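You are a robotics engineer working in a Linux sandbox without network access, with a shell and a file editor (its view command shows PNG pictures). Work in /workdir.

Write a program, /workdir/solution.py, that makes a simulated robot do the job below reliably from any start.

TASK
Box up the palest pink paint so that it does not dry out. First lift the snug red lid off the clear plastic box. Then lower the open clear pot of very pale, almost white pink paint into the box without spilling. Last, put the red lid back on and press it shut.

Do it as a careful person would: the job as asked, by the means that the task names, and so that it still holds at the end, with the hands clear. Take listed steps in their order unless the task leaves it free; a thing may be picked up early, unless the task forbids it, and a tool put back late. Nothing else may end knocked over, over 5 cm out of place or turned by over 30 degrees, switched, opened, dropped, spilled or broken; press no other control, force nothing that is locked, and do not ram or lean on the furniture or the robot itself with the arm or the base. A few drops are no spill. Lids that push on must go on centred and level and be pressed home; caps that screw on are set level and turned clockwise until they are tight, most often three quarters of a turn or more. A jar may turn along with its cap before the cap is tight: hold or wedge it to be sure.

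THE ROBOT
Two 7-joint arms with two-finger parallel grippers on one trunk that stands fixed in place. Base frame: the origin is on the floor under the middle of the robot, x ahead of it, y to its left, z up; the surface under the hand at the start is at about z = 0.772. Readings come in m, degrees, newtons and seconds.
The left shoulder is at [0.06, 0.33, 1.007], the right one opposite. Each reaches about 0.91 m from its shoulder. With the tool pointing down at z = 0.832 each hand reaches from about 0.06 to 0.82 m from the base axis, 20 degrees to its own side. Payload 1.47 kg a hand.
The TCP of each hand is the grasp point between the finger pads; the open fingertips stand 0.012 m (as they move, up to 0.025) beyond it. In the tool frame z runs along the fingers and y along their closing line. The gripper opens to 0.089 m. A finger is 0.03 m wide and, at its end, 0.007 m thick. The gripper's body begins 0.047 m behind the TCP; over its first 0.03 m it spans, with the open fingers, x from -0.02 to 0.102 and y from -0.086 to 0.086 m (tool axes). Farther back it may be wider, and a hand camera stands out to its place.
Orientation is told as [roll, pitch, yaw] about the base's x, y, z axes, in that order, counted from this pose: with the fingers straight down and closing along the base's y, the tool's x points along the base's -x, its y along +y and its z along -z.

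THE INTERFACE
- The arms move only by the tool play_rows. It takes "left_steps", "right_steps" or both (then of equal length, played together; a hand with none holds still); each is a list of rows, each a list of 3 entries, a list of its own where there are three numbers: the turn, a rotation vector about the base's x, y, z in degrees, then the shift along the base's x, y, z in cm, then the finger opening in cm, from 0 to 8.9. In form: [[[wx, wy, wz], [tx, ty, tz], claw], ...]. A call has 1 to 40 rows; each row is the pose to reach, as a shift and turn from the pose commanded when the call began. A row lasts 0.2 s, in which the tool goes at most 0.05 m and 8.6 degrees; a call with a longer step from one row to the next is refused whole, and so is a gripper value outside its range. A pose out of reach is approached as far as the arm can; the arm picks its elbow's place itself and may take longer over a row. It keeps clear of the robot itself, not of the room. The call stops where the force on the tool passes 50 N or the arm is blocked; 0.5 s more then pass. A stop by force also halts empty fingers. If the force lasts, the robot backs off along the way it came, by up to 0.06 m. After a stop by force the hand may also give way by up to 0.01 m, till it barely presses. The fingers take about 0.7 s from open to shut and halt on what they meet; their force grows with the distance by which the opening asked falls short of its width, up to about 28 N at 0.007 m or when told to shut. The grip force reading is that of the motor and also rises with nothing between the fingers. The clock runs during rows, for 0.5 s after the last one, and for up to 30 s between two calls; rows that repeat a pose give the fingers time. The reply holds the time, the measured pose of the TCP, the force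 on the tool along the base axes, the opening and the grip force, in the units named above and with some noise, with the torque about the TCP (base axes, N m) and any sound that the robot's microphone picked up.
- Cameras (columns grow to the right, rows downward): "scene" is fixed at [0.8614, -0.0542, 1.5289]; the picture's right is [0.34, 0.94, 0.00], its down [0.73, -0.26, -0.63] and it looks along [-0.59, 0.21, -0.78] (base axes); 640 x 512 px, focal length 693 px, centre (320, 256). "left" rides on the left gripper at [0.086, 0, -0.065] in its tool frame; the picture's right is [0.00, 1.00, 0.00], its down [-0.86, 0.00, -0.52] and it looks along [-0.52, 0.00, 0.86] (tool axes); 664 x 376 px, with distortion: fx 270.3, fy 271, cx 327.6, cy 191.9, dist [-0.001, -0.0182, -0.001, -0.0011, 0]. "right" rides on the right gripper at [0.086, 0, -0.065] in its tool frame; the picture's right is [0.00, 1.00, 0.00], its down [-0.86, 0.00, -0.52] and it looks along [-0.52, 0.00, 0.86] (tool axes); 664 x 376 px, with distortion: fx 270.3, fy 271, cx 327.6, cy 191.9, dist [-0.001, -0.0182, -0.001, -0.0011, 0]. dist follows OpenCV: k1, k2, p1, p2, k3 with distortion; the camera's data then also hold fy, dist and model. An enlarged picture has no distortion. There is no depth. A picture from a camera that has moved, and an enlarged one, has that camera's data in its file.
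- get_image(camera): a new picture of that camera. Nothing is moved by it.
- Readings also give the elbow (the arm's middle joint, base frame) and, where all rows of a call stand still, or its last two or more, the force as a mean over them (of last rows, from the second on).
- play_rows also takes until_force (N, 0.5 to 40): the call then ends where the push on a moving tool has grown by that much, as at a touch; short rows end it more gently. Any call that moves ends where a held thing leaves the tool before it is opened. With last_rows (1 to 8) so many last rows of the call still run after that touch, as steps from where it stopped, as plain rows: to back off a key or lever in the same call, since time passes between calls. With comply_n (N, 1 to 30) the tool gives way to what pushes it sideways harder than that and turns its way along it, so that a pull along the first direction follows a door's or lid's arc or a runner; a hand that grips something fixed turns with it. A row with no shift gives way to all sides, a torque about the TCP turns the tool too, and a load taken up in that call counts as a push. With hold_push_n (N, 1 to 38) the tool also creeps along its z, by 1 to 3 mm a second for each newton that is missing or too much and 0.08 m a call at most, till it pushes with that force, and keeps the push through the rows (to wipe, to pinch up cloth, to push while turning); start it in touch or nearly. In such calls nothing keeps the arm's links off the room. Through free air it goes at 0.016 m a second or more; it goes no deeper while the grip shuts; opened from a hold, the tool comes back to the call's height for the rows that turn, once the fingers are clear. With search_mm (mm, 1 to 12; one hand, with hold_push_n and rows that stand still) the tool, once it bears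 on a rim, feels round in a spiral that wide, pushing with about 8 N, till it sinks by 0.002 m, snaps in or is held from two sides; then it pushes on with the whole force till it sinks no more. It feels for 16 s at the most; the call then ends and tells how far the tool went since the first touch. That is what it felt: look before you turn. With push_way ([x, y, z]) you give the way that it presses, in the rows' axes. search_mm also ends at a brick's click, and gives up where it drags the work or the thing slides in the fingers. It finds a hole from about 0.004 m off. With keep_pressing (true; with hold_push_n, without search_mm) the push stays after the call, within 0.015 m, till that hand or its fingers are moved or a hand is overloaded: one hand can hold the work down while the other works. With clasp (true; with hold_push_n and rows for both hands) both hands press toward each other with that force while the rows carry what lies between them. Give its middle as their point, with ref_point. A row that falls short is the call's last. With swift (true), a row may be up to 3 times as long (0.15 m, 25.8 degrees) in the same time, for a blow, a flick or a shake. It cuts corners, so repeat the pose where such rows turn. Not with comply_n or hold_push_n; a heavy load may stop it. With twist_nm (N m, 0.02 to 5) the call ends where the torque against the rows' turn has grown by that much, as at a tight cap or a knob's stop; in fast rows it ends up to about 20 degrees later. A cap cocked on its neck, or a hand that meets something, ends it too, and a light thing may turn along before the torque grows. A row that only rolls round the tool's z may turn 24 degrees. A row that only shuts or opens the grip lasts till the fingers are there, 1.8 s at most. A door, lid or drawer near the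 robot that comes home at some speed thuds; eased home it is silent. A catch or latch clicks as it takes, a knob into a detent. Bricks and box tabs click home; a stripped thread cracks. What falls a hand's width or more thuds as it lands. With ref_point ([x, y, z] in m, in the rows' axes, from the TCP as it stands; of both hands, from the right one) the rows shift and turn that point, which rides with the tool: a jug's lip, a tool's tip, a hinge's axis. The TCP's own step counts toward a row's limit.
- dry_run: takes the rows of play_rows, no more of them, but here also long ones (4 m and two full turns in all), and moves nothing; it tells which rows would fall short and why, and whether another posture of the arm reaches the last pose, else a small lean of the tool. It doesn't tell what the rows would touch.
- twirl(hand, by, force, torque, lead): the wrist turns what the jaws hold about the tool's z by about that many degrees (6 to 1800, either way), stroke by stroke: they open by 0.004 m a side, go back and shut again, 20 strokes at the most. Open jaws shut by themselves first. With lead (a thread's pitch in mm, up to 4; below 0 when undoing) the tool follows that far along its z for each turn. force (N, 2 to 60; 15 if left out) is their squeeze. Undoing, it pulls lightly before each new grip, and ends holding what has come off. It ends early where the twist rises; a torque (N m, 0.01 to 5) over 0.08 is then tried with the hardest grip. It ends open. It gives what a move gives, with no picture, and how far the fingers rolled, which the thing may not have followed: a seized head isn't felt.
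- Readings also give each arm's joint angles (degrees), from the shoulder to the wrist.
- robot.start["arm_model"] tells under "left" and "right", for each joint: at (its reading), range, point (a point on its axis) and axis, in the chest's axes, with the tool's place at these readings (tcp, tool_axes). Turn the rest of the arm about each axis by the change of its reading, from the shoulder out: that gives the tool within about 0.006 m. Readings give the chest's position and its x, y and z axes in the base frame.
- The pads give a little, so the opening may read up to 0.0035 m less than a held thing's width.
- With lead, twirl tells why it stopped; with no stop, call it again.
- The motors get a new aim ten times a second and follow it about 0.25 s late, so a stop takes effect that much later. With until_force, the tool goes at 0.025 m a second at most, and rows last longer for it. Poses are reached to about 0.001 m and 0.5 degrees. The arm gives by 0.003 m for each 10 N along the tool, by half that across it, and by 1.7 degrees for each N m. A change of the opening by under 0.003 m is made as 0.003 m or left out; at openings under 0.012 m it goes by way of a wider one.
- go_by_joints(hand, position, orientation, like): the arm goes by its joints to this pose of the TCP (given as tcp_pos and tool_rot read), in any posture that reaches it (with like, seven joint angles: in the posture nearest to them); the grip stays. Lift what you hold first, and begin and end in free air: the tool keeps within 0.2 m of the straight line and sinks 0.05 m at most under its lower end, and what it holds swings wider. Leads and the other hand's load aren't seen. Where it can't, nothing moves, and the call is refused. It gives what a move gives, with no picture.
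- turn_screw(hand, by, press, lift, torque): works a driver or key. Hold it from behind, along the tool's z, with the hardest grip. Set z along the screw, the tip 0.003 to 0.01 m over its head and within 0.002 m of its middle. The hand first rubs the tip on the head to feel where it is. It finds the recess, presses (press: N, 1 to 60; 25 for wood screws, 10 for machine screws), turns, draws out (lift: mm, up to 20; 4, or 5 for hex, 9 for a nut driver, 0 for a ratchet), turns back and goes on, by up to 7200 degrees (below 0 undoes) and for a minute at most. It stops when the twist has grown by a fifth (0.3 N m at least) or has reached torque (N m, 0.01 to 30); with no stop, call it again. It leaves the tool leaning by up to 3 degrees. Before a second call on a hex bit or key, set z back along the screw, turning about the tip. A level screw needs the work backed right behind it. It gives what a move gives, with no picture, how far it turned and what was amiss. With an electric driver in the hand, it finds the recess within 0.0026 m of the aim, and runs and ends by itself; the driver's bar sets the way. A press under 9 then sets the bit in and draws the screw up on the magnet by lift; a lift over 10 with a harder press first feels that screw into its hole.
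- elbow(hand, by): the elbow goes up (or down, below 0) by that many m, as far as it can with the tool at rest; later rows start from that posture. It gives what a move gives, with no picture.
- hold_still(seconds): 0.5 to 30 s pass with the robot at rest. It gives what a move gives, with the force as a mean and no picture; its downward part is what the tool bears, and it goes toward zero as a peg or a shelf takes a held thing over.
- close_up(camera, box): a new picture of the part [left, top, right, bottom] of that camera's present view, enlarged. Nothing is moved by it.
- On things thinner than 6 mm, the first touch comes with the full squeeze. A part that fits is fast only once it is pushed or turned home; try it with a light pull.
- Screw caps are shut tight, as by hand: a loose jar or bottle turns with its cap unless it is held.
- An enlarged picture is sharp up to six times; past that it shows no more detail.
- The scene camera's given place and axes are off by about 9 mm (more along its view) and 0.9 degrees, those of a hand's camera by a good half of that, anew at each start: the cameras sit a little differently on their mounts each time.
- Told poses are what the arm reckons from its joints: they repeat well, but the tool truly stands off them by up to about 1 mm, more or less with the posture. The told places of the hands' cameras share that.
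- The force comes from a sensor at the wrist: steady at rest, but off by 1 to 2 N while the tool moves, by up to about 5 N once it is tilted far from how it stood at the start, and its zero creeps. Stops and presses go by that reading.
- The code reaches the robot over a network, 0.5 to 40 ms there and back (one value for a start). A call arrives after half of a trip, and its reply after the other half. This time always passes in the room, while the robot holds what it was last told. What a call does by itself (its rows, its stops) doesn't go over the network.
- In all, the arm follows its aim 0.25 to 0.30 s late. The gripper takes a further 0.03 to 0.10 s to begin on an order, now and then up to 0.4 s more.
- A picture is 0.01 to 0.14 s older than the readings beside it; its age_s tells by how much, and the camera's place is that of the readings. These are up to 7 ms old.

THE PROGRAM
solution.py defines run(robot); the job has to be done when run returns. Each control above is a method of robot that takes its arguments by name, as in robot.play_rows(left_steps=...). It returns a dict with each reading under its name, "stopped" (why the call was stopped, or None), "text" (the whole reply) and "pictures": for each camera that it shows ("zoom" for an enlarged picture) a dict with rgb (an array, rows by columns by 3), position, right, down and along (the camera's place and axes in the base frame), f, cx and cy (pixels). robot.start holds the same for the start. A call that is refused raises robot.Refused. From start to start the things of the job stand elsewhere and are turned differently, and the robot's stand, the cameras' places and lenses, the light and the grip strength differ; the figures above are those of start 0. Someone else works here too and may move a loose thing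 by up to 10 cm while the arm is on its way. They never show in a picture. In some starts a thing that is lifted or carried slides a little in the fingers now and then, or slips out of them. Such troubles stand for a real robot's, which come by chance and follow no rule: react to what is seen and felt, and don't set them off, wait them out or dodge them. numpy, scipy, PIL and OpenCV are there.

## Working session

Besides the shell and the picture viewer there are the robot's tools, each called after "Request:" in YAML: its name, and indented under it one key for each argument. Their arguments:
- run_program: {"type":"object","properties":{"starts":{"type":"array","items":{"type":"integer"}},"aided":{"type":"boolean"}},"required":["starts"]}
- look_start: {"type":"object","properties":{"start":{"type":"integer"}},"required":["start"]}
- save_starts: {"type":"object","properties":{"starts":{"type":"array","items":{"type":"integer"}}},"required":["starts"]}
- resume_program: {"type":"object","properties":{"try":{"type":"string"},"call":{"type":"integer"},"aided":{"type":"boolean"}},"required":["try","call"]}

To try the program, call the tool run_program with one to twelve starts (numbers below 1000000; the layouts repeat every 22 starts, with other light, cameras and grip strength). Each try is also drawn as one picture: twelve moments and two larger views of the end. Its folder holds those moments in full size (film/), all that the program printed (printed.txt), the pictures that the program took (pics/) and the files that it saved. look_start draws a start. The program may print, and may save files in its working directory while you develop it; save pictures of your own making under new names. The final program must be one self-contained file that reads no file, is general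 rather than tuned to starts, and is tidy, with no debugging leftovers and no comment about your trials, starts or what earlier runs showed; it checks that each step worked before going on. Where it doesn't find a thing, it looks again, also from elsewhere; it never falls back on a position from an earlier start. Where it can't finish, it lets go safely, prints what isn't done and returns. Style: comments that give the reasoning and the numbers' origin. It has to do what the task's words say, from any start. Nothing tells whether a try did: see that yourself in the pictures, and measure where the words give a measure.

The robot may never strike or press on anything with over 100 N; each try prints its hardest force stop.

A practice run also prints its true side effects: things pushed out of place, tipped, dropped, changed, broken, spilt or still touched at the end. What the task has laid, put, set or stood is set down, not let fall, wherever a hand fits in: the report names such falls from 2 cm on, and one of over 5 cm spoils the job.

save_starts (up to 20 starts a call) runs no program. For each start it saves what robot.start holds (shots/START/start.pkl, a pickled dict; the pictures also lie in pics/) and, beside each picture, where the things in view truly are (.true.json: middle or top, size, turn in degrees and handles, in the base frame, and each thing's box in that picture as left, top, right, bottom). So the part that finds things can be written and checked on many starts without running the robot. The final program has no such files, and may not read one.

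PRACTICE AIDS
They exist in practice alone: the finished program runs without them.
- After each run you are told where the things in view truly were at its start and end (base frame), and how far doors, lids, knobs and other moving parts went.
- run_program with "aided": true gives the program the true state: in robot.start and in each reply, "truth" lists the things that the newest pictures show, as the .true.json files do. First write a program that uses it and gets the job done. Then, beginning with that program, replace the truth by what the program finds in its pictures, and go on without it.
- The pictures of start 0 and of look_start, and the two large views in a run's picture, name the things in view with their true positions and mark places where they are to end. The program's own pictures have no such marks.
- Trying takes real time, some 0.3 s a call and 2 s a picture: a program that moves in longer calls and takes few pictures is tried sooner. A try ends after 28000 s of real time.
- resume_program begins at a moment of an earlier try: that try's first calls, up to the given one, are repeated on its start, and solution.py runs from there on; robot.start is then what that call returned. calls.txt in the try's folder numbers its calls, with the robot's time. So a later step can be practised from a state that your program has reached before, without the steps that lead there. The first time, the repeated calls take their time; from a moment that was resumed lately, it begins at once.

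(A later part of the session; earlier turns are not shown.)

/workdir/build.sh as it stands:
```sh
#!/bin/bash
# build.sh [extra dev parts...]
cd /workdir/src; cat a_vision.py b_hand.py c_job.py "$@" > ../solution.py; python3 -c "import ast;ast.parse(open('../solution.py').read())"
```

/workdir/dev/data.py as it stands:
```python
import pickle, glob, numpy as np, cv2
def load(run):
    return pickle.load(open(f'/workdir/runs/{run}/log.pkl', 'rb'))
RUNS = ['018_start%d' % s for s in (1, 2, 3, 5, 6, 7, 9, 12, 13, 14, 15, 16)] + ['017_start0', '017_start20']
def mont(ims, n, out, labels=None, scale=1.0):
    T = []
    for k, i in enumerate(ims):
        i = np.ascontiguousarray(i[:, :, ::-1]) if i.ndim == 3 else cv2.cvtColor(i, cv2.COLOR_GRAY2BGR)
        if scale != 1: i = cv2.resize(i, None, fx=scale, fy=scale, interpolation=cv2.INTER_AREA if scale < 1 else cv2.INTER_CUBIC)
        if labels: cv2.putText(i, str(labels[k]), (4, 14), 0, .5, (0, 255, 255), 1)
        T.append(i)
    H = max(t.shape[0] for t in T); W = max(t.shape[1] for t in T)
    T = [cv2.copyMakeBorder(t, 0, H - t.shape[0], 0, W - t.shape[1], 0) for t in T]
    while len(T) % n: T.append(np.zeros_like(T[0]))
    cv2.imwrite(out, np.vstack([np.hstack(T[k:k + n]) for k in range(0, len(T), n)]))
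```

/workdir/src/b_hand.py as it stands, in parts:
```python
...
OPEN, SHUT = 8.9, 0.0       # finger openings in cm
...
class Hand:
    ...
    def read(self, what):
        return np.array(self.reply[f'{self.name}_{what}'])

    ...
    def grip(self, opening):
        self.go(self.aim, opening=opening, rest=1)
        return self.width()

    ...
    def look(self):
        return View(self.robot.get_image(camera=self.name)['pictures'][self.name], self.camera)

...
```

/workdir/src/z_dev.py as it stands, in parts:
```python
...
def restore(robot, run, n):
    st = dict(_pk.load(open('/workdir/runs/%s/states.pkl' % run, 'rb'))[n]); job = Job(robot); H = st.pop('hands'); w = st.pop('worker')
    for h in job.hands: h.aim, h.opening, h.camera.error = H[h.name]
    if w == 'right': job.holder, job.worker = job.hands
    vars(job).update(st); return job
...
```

```bash
cd /workdir && cat src/a_vision.py; cat src/z_dev.py src/x_drop.py dev/sum.py dev/ed.py
```

```text
"""Box up the palest pink paint: lid off, pot in, lid back on and pressed shut.

The empty box is so light that it would come up with its snug lid, so one hand (the holder)
grips its near end all the time while the other (the worker) moves the lid and the pot.
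Everything is located by fitting its known outline to the edges in the hand cameras' pictures.

A pose is [x, y, z, roll, pitch, yaw] in the base frame, in metres and degrees.
"""
from collections import namedtuple

import cv2
import numpy as np
from scipy.ndimage import gaussian_filter1d, map_coordinates
from scipy.spatial.transform import Rotation


# ------------------------------------------------------------------------------------ geometry

def pose(x=0.0, y=0.0, z=0.0, roll=0.0, pitch=0.0, yaw=0.0):
    return np.array([x, y, z, roll, pitch, yaw], float)


def rotation(angles):
    return Rotation.from_euler('xyz', angles, degrees=True).as_matrix()


def place(points, frame):
    """Base coordinates of points that are given in a frame."""
    return points @ rotation(frame[3:]).T + frame[:3]


def compose(frame, local):
    """The base pose of a pose that is given in a frame."""
    turned = Rotation.from_matrix(rotation(frame[3:]) @ rotation(local[3:]))
    return np.r_[place(local[:3], frame), turned.as_euler('xyz', degrees=True)]


def relative(frame, other):
    """A base pose as seen from a frame; the inverse of compose."""
    back = rotation(frame[3:]).T
    turned = Rotation.from_matrix(back @ rotation(other[3:]))
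    return np.r_[back @ (other[:3] - frame[:3]), turned.as_euler('xyz', degrees=True)]


def at_height(frame, z):
    return np.r_[frame[:2], z, frame[3:]]


def level(frame, z):
    """The same place and heading, but level and at the height z."""
    return pose(frame[0], frame[1], z, yaw=frame[5])


def tilt(frame):
    return np.degrees(np.arccos(min(1.0, rotation(frame[3:])[2, 2])))


def apart(a, b):
    return np.hypot(a[0] - b[0], a[1] - b[1])


def ring(half_x, half_y, radius, z):
    """Points round a rectangle with rounded corners (a circle if the radius fills it)."""
    arc = np.radians(np.linspace(0, 90, 9))
    corners = []
    for quarter, (sx, sy) in enumerate(((1, 1), (-1, 1), (-1, -1), (1, -1))):
        angle = arc + quarter * np.pi / 2
        corners.append(np.c_[sx * (half_x - radius) + radius * np.cos(angle),
                             sy * (half_y - radius) + radius * np.sin(angle), np.full(len(arc), z)])
    return np.vstack(corners)


# -------------------------------------------------------------------------------------- things

# A shape is the convex hull of its points. In the named shade it is lighter than what lies round it.
Shape = namedtuple('Shape', 'points shade')

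TABLE_Z = 0.772
LID_ON_BOX_Z = TABLE_Z + 0.0595     # middle of the shut lid; the box's pose is told by this point too
LID_ON_TABLE_Z = TABLE_Z + 0.013
PAINT_Z = TABLE_Z + 0.046           # surface of the paint in the standing pot
PAINT_RADIUS = 0.0315

# The lid is 170 x 98 x 17 mm, with 29 mm corners and a top edge rounded by 4.6 x 3 mm.
LID = Shape(np.vstack([ring(0.085, 0.049, 0.0293, -0.0085)] +
                      [ring(0.085 - inset, 0.049 - inset, 0.0293 - inset, 0.0055 + rise)
                       for inset, rise in ((0, 0), (0.00035, 0.00115), (0.00135, 0.0021),
                                           (0.00285, 0.0028), (0.0046, 0.003))]), 'red')
# The bead round the open box's mouth, as it shows against the darker table.
RIM = Shape(np.vstack([ring(0.0816, 0.0451, 0.0264, z) for z in (-0.0016, 0.0002)]), 'white')


# -------------------------------------------------------------------------------------- seeing

class Camera:
    """How a camera truly sits against its told place: a pose in its own axes."""

    def __init__(self):
        self.error = pose()


class View:
    """One picture and the place that it was taken from."""

    def __init__(self, picture, camera):
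        self.camera = camera
        self.position = np.array(picture['position'])
        self.axes = np.column_stack([picture['right'], picture['down'], picture['along']])
        self.focal = np.array([picture['f'], picture.get('fy', picture['f'])])
        self.centre = np.array([picture['cx'], picture['cy']]) - 0.5    # pixel 0 has its middle at 0.5
        self.distortion = picture.get('dist', [0.0] * 5)
        self.rgb = picture['rgb'].astype(np.float32)
        self.shades = {'red': self.rgb[..., 0] - self.rgb[..., 1:].mean(2), 'white': self.rgb.min(2)}

    def rays(self, points, error=None):
        """Where points lie in an ideal picture of focal length 1."""
        error = self.camera.error if error is None else error
        seen = ((points - self.position) @ self.axes - error[:3]) @ rotation(error[3:])
        return seen[..., :2] / np.maximum(seen[..., 2:], 0.005)

    def project(self, points, error=None):
        k1, k2, p1, p2, k3 = self.distortion
        x, y = np.moveaxis(self.rays(points, error), -1, 0)
        r2 = np.minimum(x * x + y * y, 2.5)     # beyond the picture's corners the lens formula folds back
        gain = 1 + r2 * (k1 + r2 * (k2 + r2 * k3))
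        return self.centre + self.focal * np.stack([x * gain + 2 * p1 * x * y + p2 * (r2 + 2 * x * x),
                                                    y * gain + 2 * p2 * x * y + p1 * (r2 + 2 * y * y)], -1)

    def shows(self, pixels, margin=4):
        return np.all((pixels > margin) & (pixels < np.array(self.rgb.shape[1::-1]) - 1 - margin), -1)

    def from_above(self, z):
        """The picture redrawn on the cells of GRID at the height z; NaN where it shows nothing."""
        pixels = self.project(np.dstack([GRID, np.full(GRID.shape[:2], z)]))
        flat = cv2.remap(self.rgb, pixels.astype(np.float32), None, cv2.INTER_LINEAR)
        flat[~self.shows(pixels, 1)] = np.nan
        return flat

    def edges(self, shape, frame, reach):
        """Look across the expected outline, reach pixels each way, for the steepest fall in shade.

        Gives the outline's points that have such an edge, the edges' pixels, their normals, and
        how many points of the outline lie in the picture.
        """
        hull = cv2.convexHull(self.rays(place(shape.points, frame)).astype(np.float32), returnPoints=False)
        corners = shape.points[np.r_[hull[:, 0], hull[0, 0]]]
        sides = np.diff(corners, axis=0)
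        run = np.r_[0, np.cumsum(np.linalg.norm(sides, axis=1))]
        along = (np.arange(160) + 0.5) / 160 * run[-1]
        side = np.searchsorted(run, along) - 1
        points = corners[side] + sides[side] * ((along - run[side]) / np.diff(run)[side])[:, None]
        pixels = self.project(place(points, frame))
        tangents = self.project(place(points + 0.01 * sides[side], frame)) - pixels
        tangents /= np.linalg.norm(tangents, axis=1, keepdims=True) + 1e-12
        usable = self.shows(pixels)
        if shape is LID:    # a flap, 66 mm wide, hangs from each end and hides the lower edge there
            usable &= (points[:, 2] > 0.003) | (abs(points[:, 1]) > 0.033)
        points, pixels, tangents = points[usable], pixels[usable], tangents[usable]
        normals = tangents[:, ::-1] * [1, -1]

        steps = np.arange(-reach - 3, reach + 3.1, 0.5)     # 3 px more for the smoothing to work on
        probes = pixels[:, None] + normals[:, None] * steps[:, None]
        profile = np.mean([map_coordinates(self.shades[shape.shade], (probes + k * tangents[:, None]).T[::-1],
                                           order=1, mode='nearest').T for k in (-1.5, 0, 1.5)], 0)
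        fall = -2 * gaussian_filter1d(profile, 2, axis=1, order=1, mode='nearest')     # grey levels a pixel
        best = np.argmax(fall[:, 6:-6], 1) + 6
        before, peak, after = (fall[np.arange(len(best)), best + k] for k in (-1, 0, 1))
        vertex = 0.5 * (before - after) / np.minimum(before - 2 * peak + after, -1e-6)
        found = pixels + normals * (steps[best] + 0.5 * vertex)[:, None]
        sharp = (peak > 4) & (peak >= before) & (peak >= after) & self.shows(found)   # grain stays under 4
        return points[sharp], found[sharp], normals[sharp], len(points)


CELL = 0.002
GRID = np.stack(np.meshgrid(np.arange(0.2, 0.95, CELL), np.arange(-0.5, 0.5, CELL), indexing='ij'), -1)

# support: for each view, the share of the outline in the picture that has an edge within a pixel.
# doubt: the standard error of each entry of the pose.
Fit = namedtuple('Fit', 'pose support doubt')

STANDING = pose(0.02, 0.02, 0.001, 0.1, 0.1, 10)    # how far a guess may be off for a thing on the table
LOOSE = pose(0.02, 0.02, 0.02, 15, 15, 15)          # and for one that may hang or lie askew
FIXED = pose()
MOUNT = pose(0.005, 0.005, 0.01, 0.6, 0.6, 0.6)     # the stated error of a hand camera's place


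def fit(shape, views, guess, spread, reach=16, camera=None):
    """Move the shape from its guessed pose till its outline lies on the edges in all views.

    With a camera, the error of that camera's mount is solved for as well, and stored in it.
    """
    start = np.r_[guess, camera.error if camera else FIXED]
    scale = np.r_[spread, MOUNT if camera else FIXED]
    free = np.diag(scale)[scale > 0]
    shift = np.zeros(len(free))     # from the start, in units of the spread

    def misses(values):
        return [((view.project(place(points, values[:6]), values[6:] if view.camera is camera else None)
                  - found) * normals).sum(1) for view, (points, found, normals, _) in zip(views, matches)]

    for pixels in [r for r in (48, 32, 16, 16, 8, 4, 2, 2) if r <= reach]:
        matches = [view.edges(shape, (start + shift @ free)[:6], pixels) for view in views]
        for _ in range(3):      # Gauss-Newton with Cauchy weights, so that fingers and glints count little
            values = start + shift @ free
            miss = np.concatenate(misses(values))
            slopes = np.array([(np.concatenate(misses(values + 1e-4 * way)) - miss) / 1e-4 for way in free])
            weights = 1 / (1 + (miss / (pixels / 4)) ** 2)
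            information = (slopes * weights) @ slopes.T + np.eye(len(free))
            shift -= np.linalg.solve(information, slopes @ (weights * miss) + shift)
        if camera:
            camera.error = (start + shift @ free)[6:]
    values = start + shift @ free
    support = [np.sum(abs(miss) < 1) / max(match[3], 40) for miss, match in zip(misses(values), matches)]
    return Fit(values[:6], np.array(support), (np.sqrt(np.diag(np.linalg.inv(information))) @ free)[:6])


def red_patch(view, z):
    """Pose of the largest red patch, taken to lie at the height z; None if it is too small for the lid."""
    red, green, blue = np.moveaxis(np.nan_to_num(view.from_above(z)), -1, 0)
    excess = red - (green + blue) / 2
    # The lid's red exceeds its green and blue, which are alike, by about half; its mirror image
    # in the steel table and the pink pictures stay under a third.
    mask = (excess > 0.33 * red) & (excess > 30) & (abs(green - blue) < 0.35 * excess)
    contours, _ = cv2.findContours(mask.astype(np.uint8), cv2.RETR_EXTERNAL, cv2.CHAIN_APPROX_NONE)
    patch = max(contours, key=cv2.contourArea, default=None)
    if patch is None or cv2.contourArea(patch) * CELL ** 2 < 0.003:     # a fifth of the lid's top
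        return None
    corners = GRID[0, 0] + CELL * cv2.boxPoints(cv2.minAreaRect(patch))[:, ::-1]
    dx, dy = max(corners[1] - corners[0], corners[2] - corners[1], key=np.linalg.norm)
    return pose(*corners.mean(0), z, yaw=(np.degrees(np.arctan2(dy, dx)) + 90) % 180 - 90)


# Heights and rolls at which the lid can come to rest: on the box, on the table, or leaning on the box.
ON_BOX = ((LID_ON_BOX_Z, 0),)
ANYHOW = ON_BOX + ((LID_ON_TABLE_Z, 0), (TABLE_Z + 0.04, 45), (TABLE_Z + 0.04, -45))


def find_lid(view, lies=ANYHOW):
    """The best fit of the lid to the red patch in the view, or None if there is no such patch."""
    patches = [(red_patch(view, z), roll) for z, roll in lies]
    fits = [fit(LID, [view], patch + pose(roll=roll), LOOSE, reach=32) for patch, roll in patches if patch is not None]
    return max(fits, key=lambda found: found.support[0], default=None)


ROUND = np.array([(np.cos(angle), np.sin(angle)) for angle in np.radians(np.arange(0, 360, 10))])


def paint_marks(view):
    """For each cell of GRID, how much it looks like the middle of a disc of very pale paint; NaN if out of sight.

    The mark is the step in log brightness from the paint to the table beyond the pot's lip that three
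    quarters of the way round reach. Paint makes a step of 0.3 or more, and nothing counts for more.
    """
    flat = view.from_above(PAINT_Z)
    light = np.log(flat.min(2) + 10)
    inside, outside = (np.array([np.roll(light, cells, (0, 1)) for cells in np.rint(ROUND * radius / CELL).astype(int)])
                       for radius in (PAINT_RADIUS - 0.004, PAINT_RADIUS + 0.0095))
    step = np.minimum(np.sort(inside - outside, 0)[len(ROUND) // 4] / 0.3, 1)
    # Least over greatest colour channel: over 0.85 for almost white paint, under 0.7 for lilac and light blue.
    colour = cv2.blur(np.nan_to_num(flat), (15, 15))
    paleness = colour.min(2) / (colour.max(2) + 1)
    return np.where(np.isnan(outside).any(0), np.nan, step * np.clip((paleness - 0.7) / 0.15, 0, 1))


def paint_edges(view, middles, z):
    """For circles round each middle, the share of the way round along which it gets darker within 3 mm.

    The first circle is the paint's edge. Three wider ones follow: a bright picture shows the pot's lip white too.
    """
    light = []
    for radius in PAINT_RADIUS + 0.0015 * np.arange(-1, 5):
        circles = np.dstack([middles[:, None] + ROUND * radius, np.full((len(middles), len(ROUND)), z)])
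        light.append(np.log(10 + map_coordinates(view.shades['white'], view.project(circles).T[::-1], order=1)))
    return np.tanh(np.subtract(light[:-2], light[2:]) / 0.12).mean(1)


def find_paint(views, near, within, z=PAINT_Z, witnesses=1):
    """Pose of the palest paint's surface in an upright pot within that distance of a place, or None.

    Glare and labels can be white and round too, but they shift from view to view.
    So the views vote, and a place that few of them show counts for less.
    """
    marks = np.array([paint_marks(view) for view in views])
    votes = cv2.blur(np.nansum(marks, 0) / (np.isfinite(marks).sum(0) + 1), (5, 5))
    votes[np.linalg.norm(GRID - near[:2], axis=2) > within] = -1
    cell = np.unravel_index(np.argmax(votes), votes.shape)
    if votes[cell] < 0.12:
        return None
    middles = GRID[cell] + np.mgrid[-0.008:0.0081:0.0005, -0.008:0.0081:0.0005].reshape(2, -1).T
    edges = [paint_edges(view, middles, z) for view, mark in zip(views, marks) if mark[cell] > 0.1]
    # Paint has a crisp edge nearly all round; a patch of glare fades out.
    sights = [middles[np.argmax(edge[0])] for edge in edges if edge.max() > 0.62]
    return pose(*np.median(sights, 0), z) if len(sights) >= witnesses else None


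# ================================================================= development harness
import pickle as _pk, sys as _sys
np.set_printoptions(suppress=True, linewidth=200)
_LOG, _K, _T = [], {}, [0.0]
def _f(p): return 'None' if p is None else '[' + ' '.join('%.1f' % v for v in np.r_[np.array(p[:3]) * 1000, p[3:]]) + ']'
def _who():
    f = _sys._getframe(2); out = []
    while f is not None:
        if isinstance(f.f_locals.get('self'), Job) and not f.f_code.co_name.startswith(('<', '_')): out.append(f.f_code.co_name)
        f = f.f_back
    return out[0] if out else '-'
_OUT = []
def _p(*a): _OUT.append(' '.join(str(x) for x in a))
_STATES, _JOB = {}, []
_init = Job.__init__
def _init2(self, robot): _init(self, robot); _JOB[:] = [self]
Job.__init__ = _init2
def _snap(n):
    if _JOB:
        import copy; j = _JOB[0]
        _STATES[n] = copy.deepcopy(dict({k: v for k, v in vars(j).items() if k not in ('robot', 'hands', 'worker', 'holder')}, worker=j.worker.name,
            hands={h.name: (h.aim, h.opening, h.camera.error) for h in j.hands}))
def restore(robot, run, n):
    st = dict(_pk.load(open('/workdir/runs/%s/states.pkl' % run, 'rb'))[n]); job = Job(robot); H = st.pop('hands'); w = st.pop('worker')
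    for h in job.hands: h.aim, h.opening, h.camera.error = H[h.name]
    if w == 'right': job.holder, job.worker = job.hands
    vars(job).update(st); return job
class _Robot:
    def __init__(s, r): s.r = r; s.start = r.start; s.Refused = r.Refused; s.n = 0; s.up(r.start)
    def up(s, rep):
        for t in rep.get('truth') or []:
            if t['name'] in ('lid', 'odds box', 'pot of pale pink paint'):
                o = _K.get(t['name'])
                if o is None or np.linalg.norm(np.array(o['centre']) - t['centre']) > 0.0025 or abs(o['yaw'] - t['yaw']) > 1 or abs(o['tilt'] - t['tilt']) > 1:
                    _p('        TRUE', t['name'][:3], t['centre'], 'yaw', t['yaw'], 'tilt', t['tilt']); _K[t['name']] = t
    def __getattr__(s, name):
        def call(**kw):
            _snap(s.n); s.n += 1; who = _who()
            try: rep = getattr(s.r, name)(**kw)
            except s.Refused as e: _p(s.n, 'REFUSED', name, e); raise
            _T[0] = rep.get('time_s', _T[0])
            if name == 'get_image':
                c = kw['camera']; _LOG.append(dict(n=s.n, tag=who, cam=c, pic=rep['pictures'][c], truth=rep.get('truth'), known=dict(_K), rd={k: v for k, v in rep.items() if k not in ('pictures', 'truth')}))
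            elif name != 'dry_run':
                h = kw.get('hand') or ('left' if 'left_steps' in kw else 'right')
                _p('%3d %5.1f %s %s' % (s.n, _T[0], who, h[0]), _f(rep[h + '_tcp_pos'] + rep[h + '_tool_rot']), 'F', rep[h + '_ft_force'], 'w', rep[h + '_gripper_width'],
                   'STOP ' + rep['stopped'][:45] if rep['stopped'] else '', 'SHORT %s' % rep[h + '_joint angles'] if any('out of reach' in k for k in rep) else '', 'HEARD ' + str(rep['heard']) if rep.get('heard') else '',
                   rep[h + '_joint angles'] if name == 'go_by_joints' else '')
            s.up(rep); return rep
        return call
_fit, _find_lid, _find_paint, _quiet = fit, find_lid, find_paint, [0]
def fit(shape, views, guess, spread, reach=16, camera=None):
    f = _fit(shape, views, guess, spread, reach, camera)
    if not _quiet[0]: _p('      fit', _who(), len(_LOG) - 1, 'LID' if shape is LID else 'RIM' if shape is RIM else 'PAINT', _f(f.pose), 'vs guess', _f(relative(guess, f.pose)), np.round(f.support, 2), 'cam ' + _f(camera.error) if camera else '')
    return f
def find_lid(view, *a):
    _quiet[0] = 1; f = _find_lid(view, *a); _quiet[0] = 0
    _p('      find_lid', _who(), len(_LOG) - 1, f and (_f(f.pose), round(float(f.support[0]), 2), _f(f.doubt))); return f
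def find_paint(views, *a, **k):
    f = _find_paint(views, *a, **k)
    _p('      paint', _who(), len(_LOG) - 1, _f(f))
    return f
_run = run
def run(robot):
    try: _run(_Robot(robot))
    except Exception:
        import traceback; _p(traceback.format_exc()); print(traceback.format_exc()[-900:])
    finally:
        open('trace.txt', 'w').write('\n'.join(_OUT) + '\n'); _pk.dump(_LOG, open('log.pkl', 'wb')); _pk.dump(_STATES, open('states.pkl', 'wb')); print('t', _T[0])

# ---- injected lid drops
_rng = [None]; _left = dict(A=1, B=2)
_run0 = _run
def _run(robot):
    _rng[0] = np.random.default_rng(int(abs(robot.start['left_tcp_pos'][0]) * 1e4 + abs(robot.start['right_tcp_pos'][1]) * 1e6)); _run0(robot)
def _drop(job, side, phase):
    w = job.worker; r = _rng[0]; _left[phase] -= 1
    off = r.uniform(0.015, 0.115); grip = relative(job.lid, w.aim)
    t = compose(compose(job.box, pose(r.uniform(-.004, .008), side * off, LID_LIFT + 0.002, yaw=r.uniform(-4, 4))), grip)
    w.go(at_height(w.aim, t[2]), t, step=0.025)
    w.grip(4.0); w.shift(0.01); w.grip(SHUT)
    _p('   INJECT', phase, 'off %.3f' % off, _K['lid']['centre'], _K['lid']['tilt'])
_park, _lay = Job.park_lid, Job.lay_lid_on
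def park_lid(self):
    if _left['A'] and self.has_lid(): _drop(self, np.sign(relative(self.box, self.parking_place())[1]), 'A')
    _park(self)
def lay_lid_on(self):
    off = relative(self.box, self.lid)[1]
    if _left['B'] and self.has_lid() and abs(off) > 0.1:
        _drop(self, np.sign(off), 'B'); self.drop_grip(); return
    _lay(self)
Job.park_lid, Job.lay_lid_on = park_lid, lay_lid_on
import sys,glob,re
for r in sorted(glob.glob('/workdir/runs/%s_start*'%sys.argv[1]),key=lambda s:int(s.split('start')[-1])):
    T=open(r+'/trace.txt').read().split('\n'); ev=[]
    for k,l in enumerate(T):
        w=l.split()
        if 'held thing' in l:
            nx=[x for x in T[k+1:k+6] if 'TRUE' in x]; ev.append('LOST@%s %s'%(w[2],nx[0].split('TRUE')[1] if nx else ''))
        if 'SHORT' in l or 'REFUSED' in l or 'blo' in l and 'STOP' in l: ev.append('!!'+l[:60])
        if 'snap' in l and 'HEARD' in l: ev.append('snap '+re.search(r'F \[(.*?)\]',l).group(1).split(',')[-1]+' '+w[2])
        if 'paint' in l and 'None' in l: ev.append('nopaint@'+w[1])
        if 'INJECT' in l: ev.append(l.strip())
        if ' make_room ' in l: ev.append('slide')
    n=lambda s:sum(s in l for l in T)
    print(r.split('/')[-1],open(r+'/printed.txt').read()[:5],'pop',n('HEARD pop'),'pinch',sum(1 for l in T if ' pinch_lid ' in l and 'STOP' in l),'align',n('fit align'),'seat',n('fit lid_lies'),'press',n('fit press'),'locate',n('find_lid locate'),ev)
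class F:
    def __init__(s,p): s.p='/workdir/src/'+p; s.s=open(s.p).read()
    def sub(s,a,b):
        assert s.s.count(a)==1,(s.s.count(a),a); s.s=s.s.replace(a,b)
    def between(s,a,b,new):
        i=s.s.index(a); j=s.s.index(b,i) if b else len(s.s); s.s=s.s[:i]+new+s.s[j:]
    def save(s): open(s.p,'w').write(s.s)
```

```bash
cd /workdir && ls runs | tail -14; for s in 50 58; do echo == $s; grep -n -i "stop" runs/026_start$s/trace.txt | cut -c1-260 | head -40; done
```

```text
025_start45
025_start46
025_start49
025_start56
026_start47
026_start48
026_start50
026_start57
026_start58
026_start60
026_start64
026_start66
026_start67
026_start71
== 50
42: 37  52.7 pinch_lid l [451.8 -7.4 861.2 0.3 -0.1 179.3] F [0.1, 0.5, 0.6] w 0.024 STOP stopped in row 7 (left hand): the force on th   
71: 60  80.2 park_lid l [478.8 -142.3 817.1 0.0 3.4 179.1] F [-0.2, 0.4, 0.2] w 0.0121 STOP stopped in row 9 (left hand): the force on th   
86: 74 101.3 lower_pot_in l [493.3 -49.8 809.0 -0.2 -0.1 89.4] F [0.0, 0.7, 0.3] w 0.0645 STOP stopped in row 17 (left hand): the force on t   
97: 85 112.6 pinch_lid l [478.2 -141.9 815.2 -0.4 3.2 179.4] F [0.0, 0.4, 0.5] w 0.0249 STOP stopped in row 7 (left hand): the force on th   
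122:106 134.3 park_lid l [479.1 -142.1 815.0 0.4 3.3 179.4] F [-0.3, 0.4, 1.3] w 0.0121 STOP stopped in row 9 (left hand): the force on th   
131:115 142.3 pinch_lid l [476.7 -144.1 815.3 -0.6 3.1 179.5] F [0.0, 0.3, 0.8] w 0.0253 STOP stopped in row 7 (left hand): the force on th   
151:134 159.4 pinch_lid l [482.8 -95.8 866.2 0.4 0.2 -179.0] F [-0.9, 0.4, 6.1] w 0.0143 STOP stopped in row 2 (left hand): the force on th   
155:136 163.2 park_lid l [477.9 -140.5 816.6 0.2 3.3 179.7] F [-0.3, 0.4, 0.8] w 0.0121 STOP stopped in row 8 (left hand): the force on th   
164:145 172.5 pinch_lid l [479.2 -141.2 815.4 -0.4 2.9 179.9] F [0.1, 0.2, 1.0] w 0.0253 STOP stopped in row 8 (left hand): the force on th   
174:154 179.7 lay_lid_on l [481.7 -5.0 869.9 0.5 -0.2 179.1] F [0.2, 0.3, -0.3] w 0.0121 STOP stopped in row 3 (left hand): the force on th   
184:165 187.9 pinch_lid l [478.8 -1.7 863.9 5.9 2.3 179.2] F [0.1, 0.5, 0.4] w 0.0253 STOP stopped in row 8 (left hand): the force on th   
198:177 198.1 pinch_lid l [490.4 -55.5 872.2 0.1 0.1 -177.5] F [0.2, 0.6, 0.4] w 0.0319 STOP stopped in row 5 (left hand): the force on th   
204:180 204.7 park_lid l [477.9 -229.0 815.0 -0.1 3.5 179.3] F [-0.3, 0.2, 1.3] w 0.0121 STOP stopped in row 9 (left hand): the force on th   
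213:189 214.5 pinch_lid l [478.2 -142.8 815.2 -0.1 3.1 179.8] F [-0.3, 0.6, 1.2] w 0.0253 STOP stopped in row 8 (left hand): the force on th   
217:192 218.9 align_lid l [481.6 -5.1 888.9 0.9 -0.2 179.7] F [-0.5, 0.6, -0.2] w 0.0 STOP stopped in row 6 (left hand): the held thing    
229:205 230.6 pinch_lid l [481.3 -20.7 874.2 -10.7 -0.5 -179.9] F [-0.1, 0.5, 0.9] w 0.0249 STOP stopped in row 7 (left hand): the force on th   
248:224 244.1 press_lid l [480.9 -49.8 861.6 0.6 0.0 179.1] F [-0.2, 0.5, 0.9] w 0.0 STOP stopped in row 7 (left hand): the force on th   
== 58
42: 37  54.3 pinch_lid r [503.0 5.5 861.0 -0.5 -0.2 -179.5] F [0.0, -0.4, 0.8] w 0.0237 STOP stopped in row 7 (right hand): the force on t   
71: 60  83.1 park_lid r [530.4 140.8 816.4 -0.3 3.6 -179.7] F [0.2, -0.3, 0.6] w 0.012 STOP stopped in row 9 (right hand): the force on t   
86: 74 105.9 lower_pot_in r [544.8 48.6 802.9 0.3 -0.1 -89.5] F [-0.5, -0.3, 0.5] w 0.0624 STOP stopped in row 18 (right hand): the force on    
97: 85 118.5 pinch_lid r [530.5 139.7 815.2 0.4 3.2 179.7] F [-0.2, -0.4, 0.4] w 0.0237 STOP stopped in row 8 (right hand): the force on t   
121:106 140.8 park_lid r [530.3 141.4 815.3 -0.5 3.5 -179.8] F [0.1, -0.2, 0.2] w 0.012 STOP stopped in row 9 (right hand): the force on t   
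130:115 149.6 pinch_lid r [530.0 144.0 815.4 1.2 3.3 -179.4] F [-0.1, -0.4, 0.5] w 0.0252 STOP stopped in row 7 (right hand): the force on t   
154:135 170.2 pinch_lid r [542.8 109.3 815.1 0.5 3.6 -169.6] F [0.0, -0.4, 1.0] w 0.0247 STOP stopped in row 8 (right hand): the force on t   
164:144 176.6 lay_lid_on r [531.8 -27.7 870.5 -0.1 -0.3 -179.4] F [0.5, -0.2, -0.6] w 0.012 STOP stopped in row 3 (right hand): the force on t   
174:155 185.4 pinch_lid r [529.6 -31.0 863.3 -6.2 2.8 -179.2] F [0.0, 0.0, 0.1] w 0.0252 STOP stopped in row 7 (right hand): the force on t   
175:156 186.4 pinch_lid r [530.0 -31.0 863.9 -6.2 2.8 -179.2] F [0.1, -0.3, -0.3] w 0.0 STOP stopped in row 1 (right hand): the force on t   
184:165 195.2 pinch_lid r [532.0 30.1 874.7 -13.0 -0.1 -179.5] F [-0.2, -0.3, 0.5] w 0.0247 STOP stopped in row 8 (right hand): the force on t   
201:181 207.7 press_lid r [531.4 16.4 861.4 0.2 -0.4 -179.6] F [0.0, -0.3, 0.6] w 0.0 STOP stopped in row 7 (right hand): the force on t   
```

```bash
cd /workdir && sed -n 135,160p runs/026_start50/trace.txt | cut -c1-220; echo; sed -n 166,188p runs/026_start58/trace.txt | cut -c1-220; cat runs/026_start50/printed.txt; ls runs/026_start50; grep -n "" runs/026_start50/calls.txt | sed -n 130,138p | cut -c1-300
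```

```text
118 146.7 lay_lid_on l [480.6 -78.8 887.9 0.3 -0.1 175.9] F [-0.3, -0.1, 0.1] w 0.04    
        TRUE lid [0.483, -0.125, 0.811] yaw 1.0 tilt 42
119 147.5 lay_lid_on l [480.4 -79.5 897.0 0.3 -0.1 175.8] F [0.0, 0.1, -0.3] w 0.04    
120 148.8 lay_lid_on l [480.4 -79.4 897.0 0.3 -0.1 175.8] F [0.0, 0.3, 0.0] w 0.0    
   INJECT B off 0.074 [0.483, -0.125, 0.811] 42
121 150.2 drop_grip l [480.5 -79.4 897.0 0.3 -0.1 175.8] F [0.1, 0.2, -0.1] w 0.022    
122 151.3 drop_grip l [480.3 -79.2 927.6 0.4 -0.1 175.8] F [0.1, 0.1, 0.3] w 0.022    
      fit lid_lies_in_seat 33 LID [474.2 -46.6 840.1 -9.6 0.3 0.7] vs guess [-6.8 3.0 6.4 -9.1 0.3 1.2] [0.27 0.21] 
125 152.7 locate_lid l [455.3 -186.2 979.1 0.0 14.9 -180.0] F [0.0, 0.8, 0.0] w 0.022    
      find_lid locate_lid 34 ('[481.3 -126.0 811.6 43.7 0.4 1.2]', 0.96, '[0.2 0.2 0.5 0.4 0.6 0.2]')
127 154.1 locate_lid l [456.7 -124.7 980.8 0.2 14.9 179.9] F [-0.1, 0.4, 0.6] w 0.022    
      find_lid locate_lid 35 ('[482.1 -125.7 811.9 43.2 0.3 1.3]', 0.94, '[0.2 0.1 0.5 0.3 0.5 0.2]')
130 155.9 pinch_lid l [481.6 -93.9 912.2 0.2 -0.1 -179.0] F [0.2, 0.3, 0.0] w 0.0319    
      fit lid_still_there 36 LID [483.0 -126.2 811.1 42.8 0.6 1.2] vs guess [0.8 -0.9 -0.2 -0.4 0.2 -0.3] [0.91] 
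132 156.8 pinch_lid l [482.6 -94.2 871.0 0.2 -0.1 -179.0] F [0.1, 0.6, 0.2] w 0.0319    
133 158.4 pinch_lid l [482.2 -93.8 861.0 0.1 -0.1 -179.0] F [0.2, 0.5, 0.3] w 0.0319    
134 159.4 pinch_lid l [482.8 -95.8 866.2 0.4 0.2 -179.0] F [-0.9, 0.4, 6.1] w 0.0143 STOP stopped in row 2 (left hand): the force on th   
        TRUE lid [0.484, -0.134, 0.823] yaw 1.0 tilt 23
135 161.2 park_lid l [478.0 -139.8 831.2 0.2 3.0 179.8] F [0.5, 0.5, 1.5] w 0.0132    
        TRUE lid [0.48, -0.18, 0.794] yaw 0.0 tilt 14
136 163.2 park_lid l [477.9 -140.5 816.6 0.2 3.3 179.7] F [-0.3, 0.4, 0.8] w 0.0121 STOP stopped in row 8 (left hand): the force on th   
        TRUE lid [0.479, -0.183, 0.786] yaw 0.0 tilt 4
137 164.4 drop_grip l [478.2 -140.3 816.8 0.1 2.8 179.7] F [-0.1, 0.2, -0.1] w 0.022    
138 165.5 drop_grip l [478.1 -139.4 846.4 -0.1 3.0 179.7] F [0.2, 0.7, -0.1] w 0.022    
139 167.0 locate_lid l [455.2 -184.4 979.8 -0.5 14.9 179.6] F [-0.4, 0.3, 0.4] w 0.022    
      find_lid locate_lid 37 ('[478.6 -183.6 787.5 1.6 -4.0 0.1]', 0.97, '[0.2 0.2 0.5 1.6 0.6 0.2]')

        TRUE lid [0.529, 0.015, 0.839] yaw 1.0 tilt 7
146 179.0 drop_grip r [531.2 -27.2 900.5 -0.1 -0.3 -179.4] F [0.2, -0.3, -0.1] w 0.0221    
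      fit lid_lies_in_seat 43 LID [531.0 14.8 838.7 6.5 -3.2 0.7] vs guess [-1.0 -1.4 5.5 6.6 -3.3 0.3] [0.87 0.96] 
149 180.6 locate_lid r [507.3 15.6 1004.1 0.1 15.0 179.9] F [0.6, 0.0, -0.2] w 0.0221    
      find_lid locate_lid 44 ('[530.6 14.2 840.0 4.1 -2.9 0.3]', 0.93, '[0.2 0.2 0.5 1.3 0.5 0.1]')
152 182.3 pinch_lid r [528.6 -31.1 916.6 -4.1 2.9 -179.9] F [-0.1, -0.2, -0.4] w 0.0252    
      fit lid_still_there 45 LID [530.9 14.8 839.2 6.2 -2.9 0.7] vs guess [0.3 0.5 -0.9 2.1 -0.0 0.3] [0.89] 
154 183.4 pinch_lid r [530.3 -31.0 873.0 -6.2 2.8 -179.6] F [0.0, 0.0, -0.3] w 0.0252    
155 185.4 pinch_lid r [529.6 -31.0 863.3 -6.2 2.8 -179.2] F [0.0, 0.0, 0.1] w 0.0252 STOP stopped in row 7 (right hand): the force on t   
156 186.4 pinch_lid r [530.0 -31.0 863.9 -6.2 2.8 -179.2] F [0.1, -0.3, -0.3] w 0.0 STOP stopped in row 1 (right hand): the force on t   
        TRUE lid [0.53, -0.003, 0.836] yaw 0.0 tilt 13
157 187.6 drop_grip r [529.7 -31.2 863.4 -6.2 2.8 -179.2] F [0.1, -0.2, 0.1] w 0.0221    
158 188.8 drop_grip r [529.7 -31.2 893.2 -6.2 2.8 -179.2] F [-0.2, -0.2, -0.1] w 0.0221    
159 190.2 locate_lid r [505.8 14.6 1007.1 0.2 14.8 -180.0] F [0.1, 0.1, 0.0] w 0.0221    
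      find_lid locate_lid 46 ('[531.4 -5.4 837.4 12.9 0.7 0.3]', 0.97, '[0.2 0.2 0.5 0.9 0.6 0.2]')
162 191.8 pinch_lid r [532.1 29.6 925.3 -13.0 -0.5 -179.5] F [-0.1, -0.2, -0.2] w 0.0247    
      fit lid_still_there 47 LID [531.9 -5.0 837.8 12.9 0.2 0.6] vs guess [0.6 0.5 0.3 0.1 -0.5 0.4] [0.89] 
164 193.0 pinch_lid r [531.2 30.2 884.4 -13.0 -0.2 -179.5] F [-0.1, 0.1, -0.4] w 0.0247    
165 195.2 pinch_lid r [532.0 30.1 874.7 -13.0 -0.1 -179.5] F [-0.2, -0.3, 0.5] w 0.0247 STOP stopped in row 8 (right hand): the force on t   
166 196.4 pinch_lid r [532.1 30.0 874.9 -13.0 0.0 -179.5] F [0.3, -0.2, 0.0] w 0.012    
167 197.2 lay_lid_on r [531.2 29.8 885.2 -13.0 -0.1 -179.5] F [-0.1, -0.1, -0.4] w 0.012    
        TRUE lid [0.529, -0.005, 0.847] yaw 1.0 tilt 13
168 198.3 align_lid r [531.6 58.5 887.2 -0.1 0.0 -179.5] F [0.1, -0.3, -0.6] w 0.012    
Done: the pot is in the box and the lid is shut.
t 260.4
calls.txt
film
film.png
log.pkl
pics
printed.txt
solution.py
states.pkl
trace.txt
130:130 155.9 s play_rows
131:131 155.9 s get_image
132:132 156.8 s play_rows
133:133 158.4 s play_rows
134:134 159.4 s play_rows
135:135 161.2 s play_rows
136:136 163.2 s play_rows
137:137 164.4 s play_rows
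138:138 165.5 s play_rows
```

```bash
cd /workdir && cat src/x_exp.py src/x_b.py src/x_c.py; cat last.sh; cat > src/x_exp.py <<'EOF'

import os
def _run(robot):
    run_, n, cn = open('/workdir/dev/exp.txt').read().split()
    job = restore(robot, run_, int(n)); w = job.worker
    rep = robot.play_rows(**{w.name + '_steps': [[[0,0,0],[0,0,0],0.0]]*2}, **({'comply_n': float(cn)} if float(cn) else {}))
    print(rep['text'][:1500])
    rep = robot.hold_still(seconds=0.5)
    print(rep['text'][:600])
    w.look(); job.holder.look()
EOF
echo "026_start50 133 5" > dev/exp.txt; ./build.sh z_dev.py x_exp.py
```

```text
def P(s):
    v = np.array([float(t) for t in s.split()]); v[:3] /= 1000; return v
def _state20(robot):
    job = Job(robot); job.holder, job.worker = job.hands
    job.holder.camera.error = P('-0.5 -3.3 6.8 0.2 0.6 0'); job.worker.camera.error = P('0.4 1.5 -11.4 -0.2 0.8 1.0')
    job.box = job.box_at_first = P('579.3 51.5 830.6 -0.2 0.1 -0.2'); job.holder.opening = SHUT; job.holding_box = True; job.lid_is_shut = False
    job.lid = P('583.9 123.7 811.5 -44.0 0.8 -3.0'); job.worker.opening = 2.2
    return job
def _run(robot):
    job = _state20(robot); w = job.worker
    # (b) drag by the low border's upper inner edge
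    edge = place(np.array([0, 0.037, 0.0085]), job.lid)
    print('edge', edge)
    def tool(tip):
        return compose(pose(*tip, pitch=25, yaw=180), pose(-0.015, 0, 0.0243))
    print(tool(edge))
    tip = edge + [0, 0.004, 0]
    w.go(tool(tip + [0, 0, 0.08]), opening=SHUT); w.look()
    w.go(tool(tip + [0, 0, 0.012]))
    print(w.touch(tool(tip - [0, 0, 0.01]), 2.2)); w.look(); job.holder.look()
    for k in range(4):
        w.go(w.aim + pose(y=0.02), step=0.005, hold_push_n=2); w.aim = w.measured(); job.holder.look()
    w.shift(0.05); w.look()
def _run(robot):
    job = _state20(robot); w = job.worker
    s = -1
    mid = place(np.array([-0.015, s * 0.043, 0.0]), job.lid)
    tcp = pose(mid[0], mid[1], mid[2] + 0.021, yaw=180 + job.lid[5])
    print(tcp)
    w.go(tcp + pose(z=0.05), opening=3.2); w.look()
    w.go(tcp + pose(z=0.012))
    print(w.touch(tcp, 2.2)); w.look(); job.holder.look()
    print(w.grip(SHUT)); w.look(); job.holder.look()
    w.shift(0.006, step=0.003); job.holder.look()
    w.go(w.aim + pose(y=0.07), step=0.01); job.holder.look()
    w.go(w.aim + pose(z=-0.006), step=0.003); job.holder.look()
    z0 = w.aim.copy()
    for th in (33, 22, 11, 4):
        t = np.radians(th); t0 = np.radians(44)
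        w.go(z0 + pose(y=-0.092 * (np.cos(t) - np.cos(t0)), z=0.092 * (np.sin(t) - np.sin(t0))), step=0.005, until_force=12); job.holder.look()
    job.drop_grip(); w.shift(0.05); w.look()
d=$(ls -d /workdir/runs/* | tail -1); echo $d; grep -v '^\. ' $d/printed.txt | cut -c1-${1:-200}; ls $d/pics | grep png | tr '\n' ' '; cp $d/film.png /tmp/film.png
```

Request:
resume_program:
  try: "026_start50"
  call: 133
  aided: true

```text
start 50: the program ran to its end; ended at 160 s after 4 calls; force stops 1, the hardest at 50 N; side effects: lid box is still touched; lid box/cap is still touched; picture: runs/027_start50/film.png
truly, at the start (base frame, m): odds box middle [0.48, -0.05, 0.802], turned 0.0 degrees; pot of pale pink paint middle [0.558, 0.06, 0.799], turned 139.0 degrees; lid middle [0.48, -0.05, 0.831], turned 0.0 degrees
truly, at the end (base frame, m): odds box middle [0.481, -0.049, 0.802], turned -1.0 degrees; pot of pale pink paint middle [0.493, -0.05, 0.803], turned 139.0 degrees; lid middle [0.484, -0.134, 0.824], turned 1.0 degrees; pot of violet paint middle [0.727, -0.095, 0.799], turned -143.0 degrees; pot of violet paint middle [0.721, 0.069, 0.799], turned -139.0 degrees; pot of violet paint middle [0.781, 0.012, 0.855], turned -121.0 degrees; pot lid middle [0.781, 0.011, 0.822], turned -125.0 degrees; pot of violet paint middle [0.781, 0.011, 0.799], turned -125.0 degrees; pot of purple paint middle [0.803, -0.091, 0.799], turned -141.0 degrees; rinse jar middle [0.71, -0.345, 0.822], turned -90.0 degrees; pot of violet paint middle [0.808, -0.183, 0.799], turned 28.0 degrees; pot of violet paint middle [0.798, 0.086, 0.799], turned -137.0 degrees; pot lid middle [0.862, 0.019, 0.822], turned -112.0 degrees; pot of violet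 paint middle [0.862, 0.019, 0.799], turned -112.0 degrees; pot of purple paint middle [0.885, -0.151, 0.799], turned -140.0 degrees; pot of violet paint middle [0.872, 0.103, 0.855], turned -146.0 degrees
time_s: 159.4
left_tcp_pos: [0.483, -0.0959, 0.8659]
left_tool_rot: [0.4, 0.2, -179.0]
left_ft_force: [-0.9, 0.4, 6.1]
left_mean force: [-0.94, 0.9, 5.15]
left_wrist_torque: [0.0, -0.09, -0.05]
left_gripper_width: 0.0143
left_grasp_force: 27.8
left_joint angles: [29.5, 31.7, 19.3, 92.5, -11.8, 57.4, 53.5]
left_elbow: [0.222, 0.2181, 1.2298]
right_tcp_pos: [0.4188, -0.0479, 0.7989]
right_tool_rot: [0.2, 67.4, 179.9]
right_ft_force: [-0.1, 0.1, 0.2]
right_mean force: [0.39, -0.1, 0.1]
right_wrist_torque: [-0.03, 0.14, 0.05]
right_gripper_width: 0.0788
right_grasp_force: 28.5
right_joint angles: [62.1, 17.9, -3.3, 146.3, -113.5, 59.3, 164.7]
right_elbow: [0.1281, -0.208, 1.27]
left joints allow a turn about the tool's z of: [250.0, -130.0]
chest position: [0.0, -0.0001, 1.0069]
chest axes: [[1.0, 0.0, 0.0001], [0.0, 1.0, 0.0], [-0.0001, 0.0, 1.0]]
stops so far: 1, the hardest at 50 N
stopped in row 2 (left hand): the force on the tool passed its limit at 50 N (the readings are from after the stop); the commanded pose is now the measured one
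time_s: 160.4
left_tcp_pos: [0.483, -0.096, 0.8659]
left_tool_rot: [0.4, 0.2, -179.0]
left_ft_force: [0.2, -0.2, 6.2]
left_mean force: [-0.34, -0.04, 5.49]
left_wrist_torque: [0.04, 0.29, -0.04]
left_gripper_width: 0.0143
left_grasp_force: 27.9
left_joint angles: [29.5, 31.7, 19.4, 92.4, -11.8, 57.5, 53.4]
left_elbow: [0.222, 0.2181, 1.2298]
right_tcp_pos: [0.4188, -0.0479, 0.7989]
right_tool_rot: [0.3, 67.5, 179.9]
right_ft_force: [-1.2, -0.1, 0.0]
right_mean force: [-0.33, 0.08, 0.19]
right_wrist_torque: [-0.05, 0.19, 0.04]
right_gripper_width: 0.0788
right_grasp_force: 27.5
right_joint angl
t 160.4
```

```bash
cd /workdir && ls runs/027_start50/pics; cat dev/show.py; python3 dev/show.py 027_start50 1 1.5 0 1
```

```text
161_left.json
161_left.png
162_right.json
162_right.png
import sys; sys.path.insert(0,'/workdir/dev')
from data import *
L=load(sys.argv[1]); idx=[int(a) for a in sys.argv[4:]] or range(len(L))
mont([L[i]['pic']['rgb'] for i in idx],int(sys.argv[2]),'/tmp/m.png',['%d %s'%(i,L[i]['tag']) for i in idx],float(sys.argv[3]))
```

View /tmp/m.png

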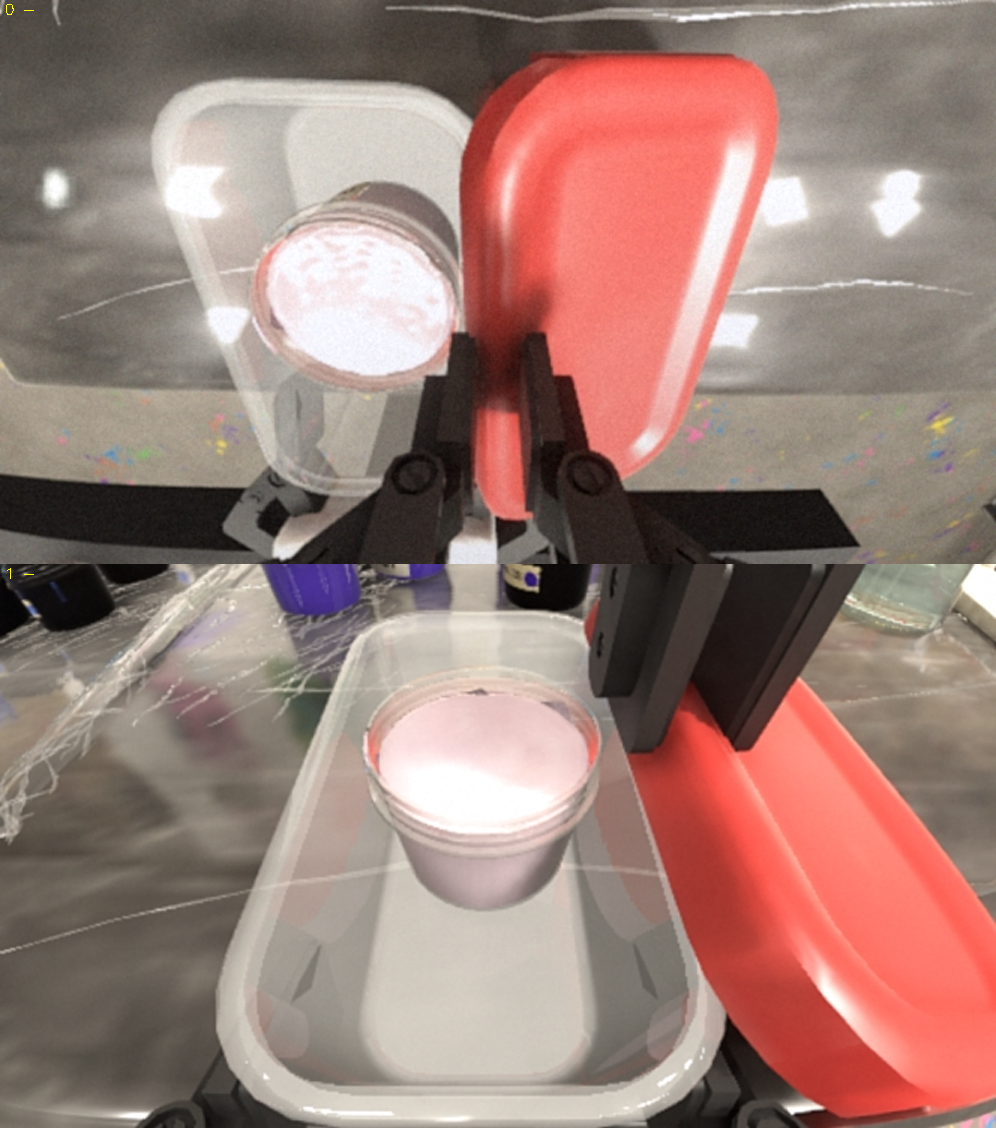

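```bash
cd /workdir && cat > src/x_exp.py <<'EOF'

def _run(robot):
    run_, n = open('/workdir/dev/exp.txt').read().split()[:2]
    job = restore(robot, run_, int(n)); w = job.worker
    for o in np.arange(w.opening - 0.3, 0.7, -0.3):
        w.grip(round(float(o), 2))
    w.grip(SHUT)
    w.look(); job.holder.look()
    print('\n'.join(l[:150] for l in _OUT))
EOF
echo "026_start50 133 5" > dev/exp.txt; ./build.sh z_dev.py x_exp.py
```

```text
(no output)
```

Request:
resume_program:
  try: "026_start50"
  call: 133
  aided: true

```text
start 50: the program ran to its end; ended at 159 s after 3 calls; force stops 1, the hardest at 50 N; side effects: lid box is still touched; lid box/cap is still touched; picture: runs/028_start50/film.png
truly, at the start (base frame, m): odds box middle [0.48, -0.05, 0.802], turned 0.0 degrees; pot of pale pink paint middle [0.558, 0.06, 0.799], turned 139.0 degrees; lid middle [0.48, -0.05, 0.831], turned 0.0 degrees
truly, at the end (base frame, m): odds box middle [0.481, -0.049, 0.802], turned -1.0 degrees; pot of pale pink paint middle [0.493, -0.05, 0.803], turned 138.0 degrees; lid middle [0.484, -0.134, 0.823], turned 1.0 degrees; pot of violet paint middle [0.727, -0.095, 0.799], turned -143.0 degrees; pot of violet paint middle [0.721, 0.069, 0.799], turned -139.0 degrees; pot of violet paint middle [0.781, 0.012, 0.855], turned -121.0 degrees; pot lid middle [0.781, 0.011, 0.822], turned -125.0 degrees; pot of violet paint middle [0.781, 0.011, 0.799], turned -125.0 degrees; pot of purple paint middle [0.803, -0.091, 0.799], turned -141.0 degrees; rinse jar middle [0.71, -0.345, 0.822], turned -90.0 degrees; pot of violet paint middle [0.808, -0.183, 0.799], turned 28.0 degrees; pot of violet paint middle [0.798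, 0.086, 0.799], turned -137.0 degrees; pot lid middle [0.862, 0.019, 0.822], turned -112.0 degrees; pot of violet paint middle [0.862, 0.019, 0.799], turned -112.0 degrees; pot of purple paint middle [0.885, -0.151, 0.799], turned -140.0 degrees; pot of violet paint middle [0.872, 0.103, 0.855], turned -146.0 degrees
        TRUE odd [0.481, -0.049, 0.802] yaw -1.0 tilt 0
        TRUE pot [0.493, -0.05, 0.803] yaw 138.0 tilt 0
        TRUE lid [0.483, -0.125, 0.811] yaw 1.0 tilt 43
  1 159.4 - l [483.0 -95.9 865.9 0.4 0.2 -179.0] F [-0.9, 0.4, 6.1] w 0.0143 STOP stopped in row 2 (left hand): the force on th   
        TRUE lid [0.484, -0.134, 0.823] yaw 1.0 tilt 23
t 159.4
```

```bash
cd /workdir && sed -i 's/np.arange(w.opening - 0.3/np.arange(100 * w.width() - 0.35/; s/, 0.7, -0.3)/, 0.7, -0.35)/' src/x_exp.py && ./build.sh z_dev.py x_exp.py
```

```text
(no output)
```

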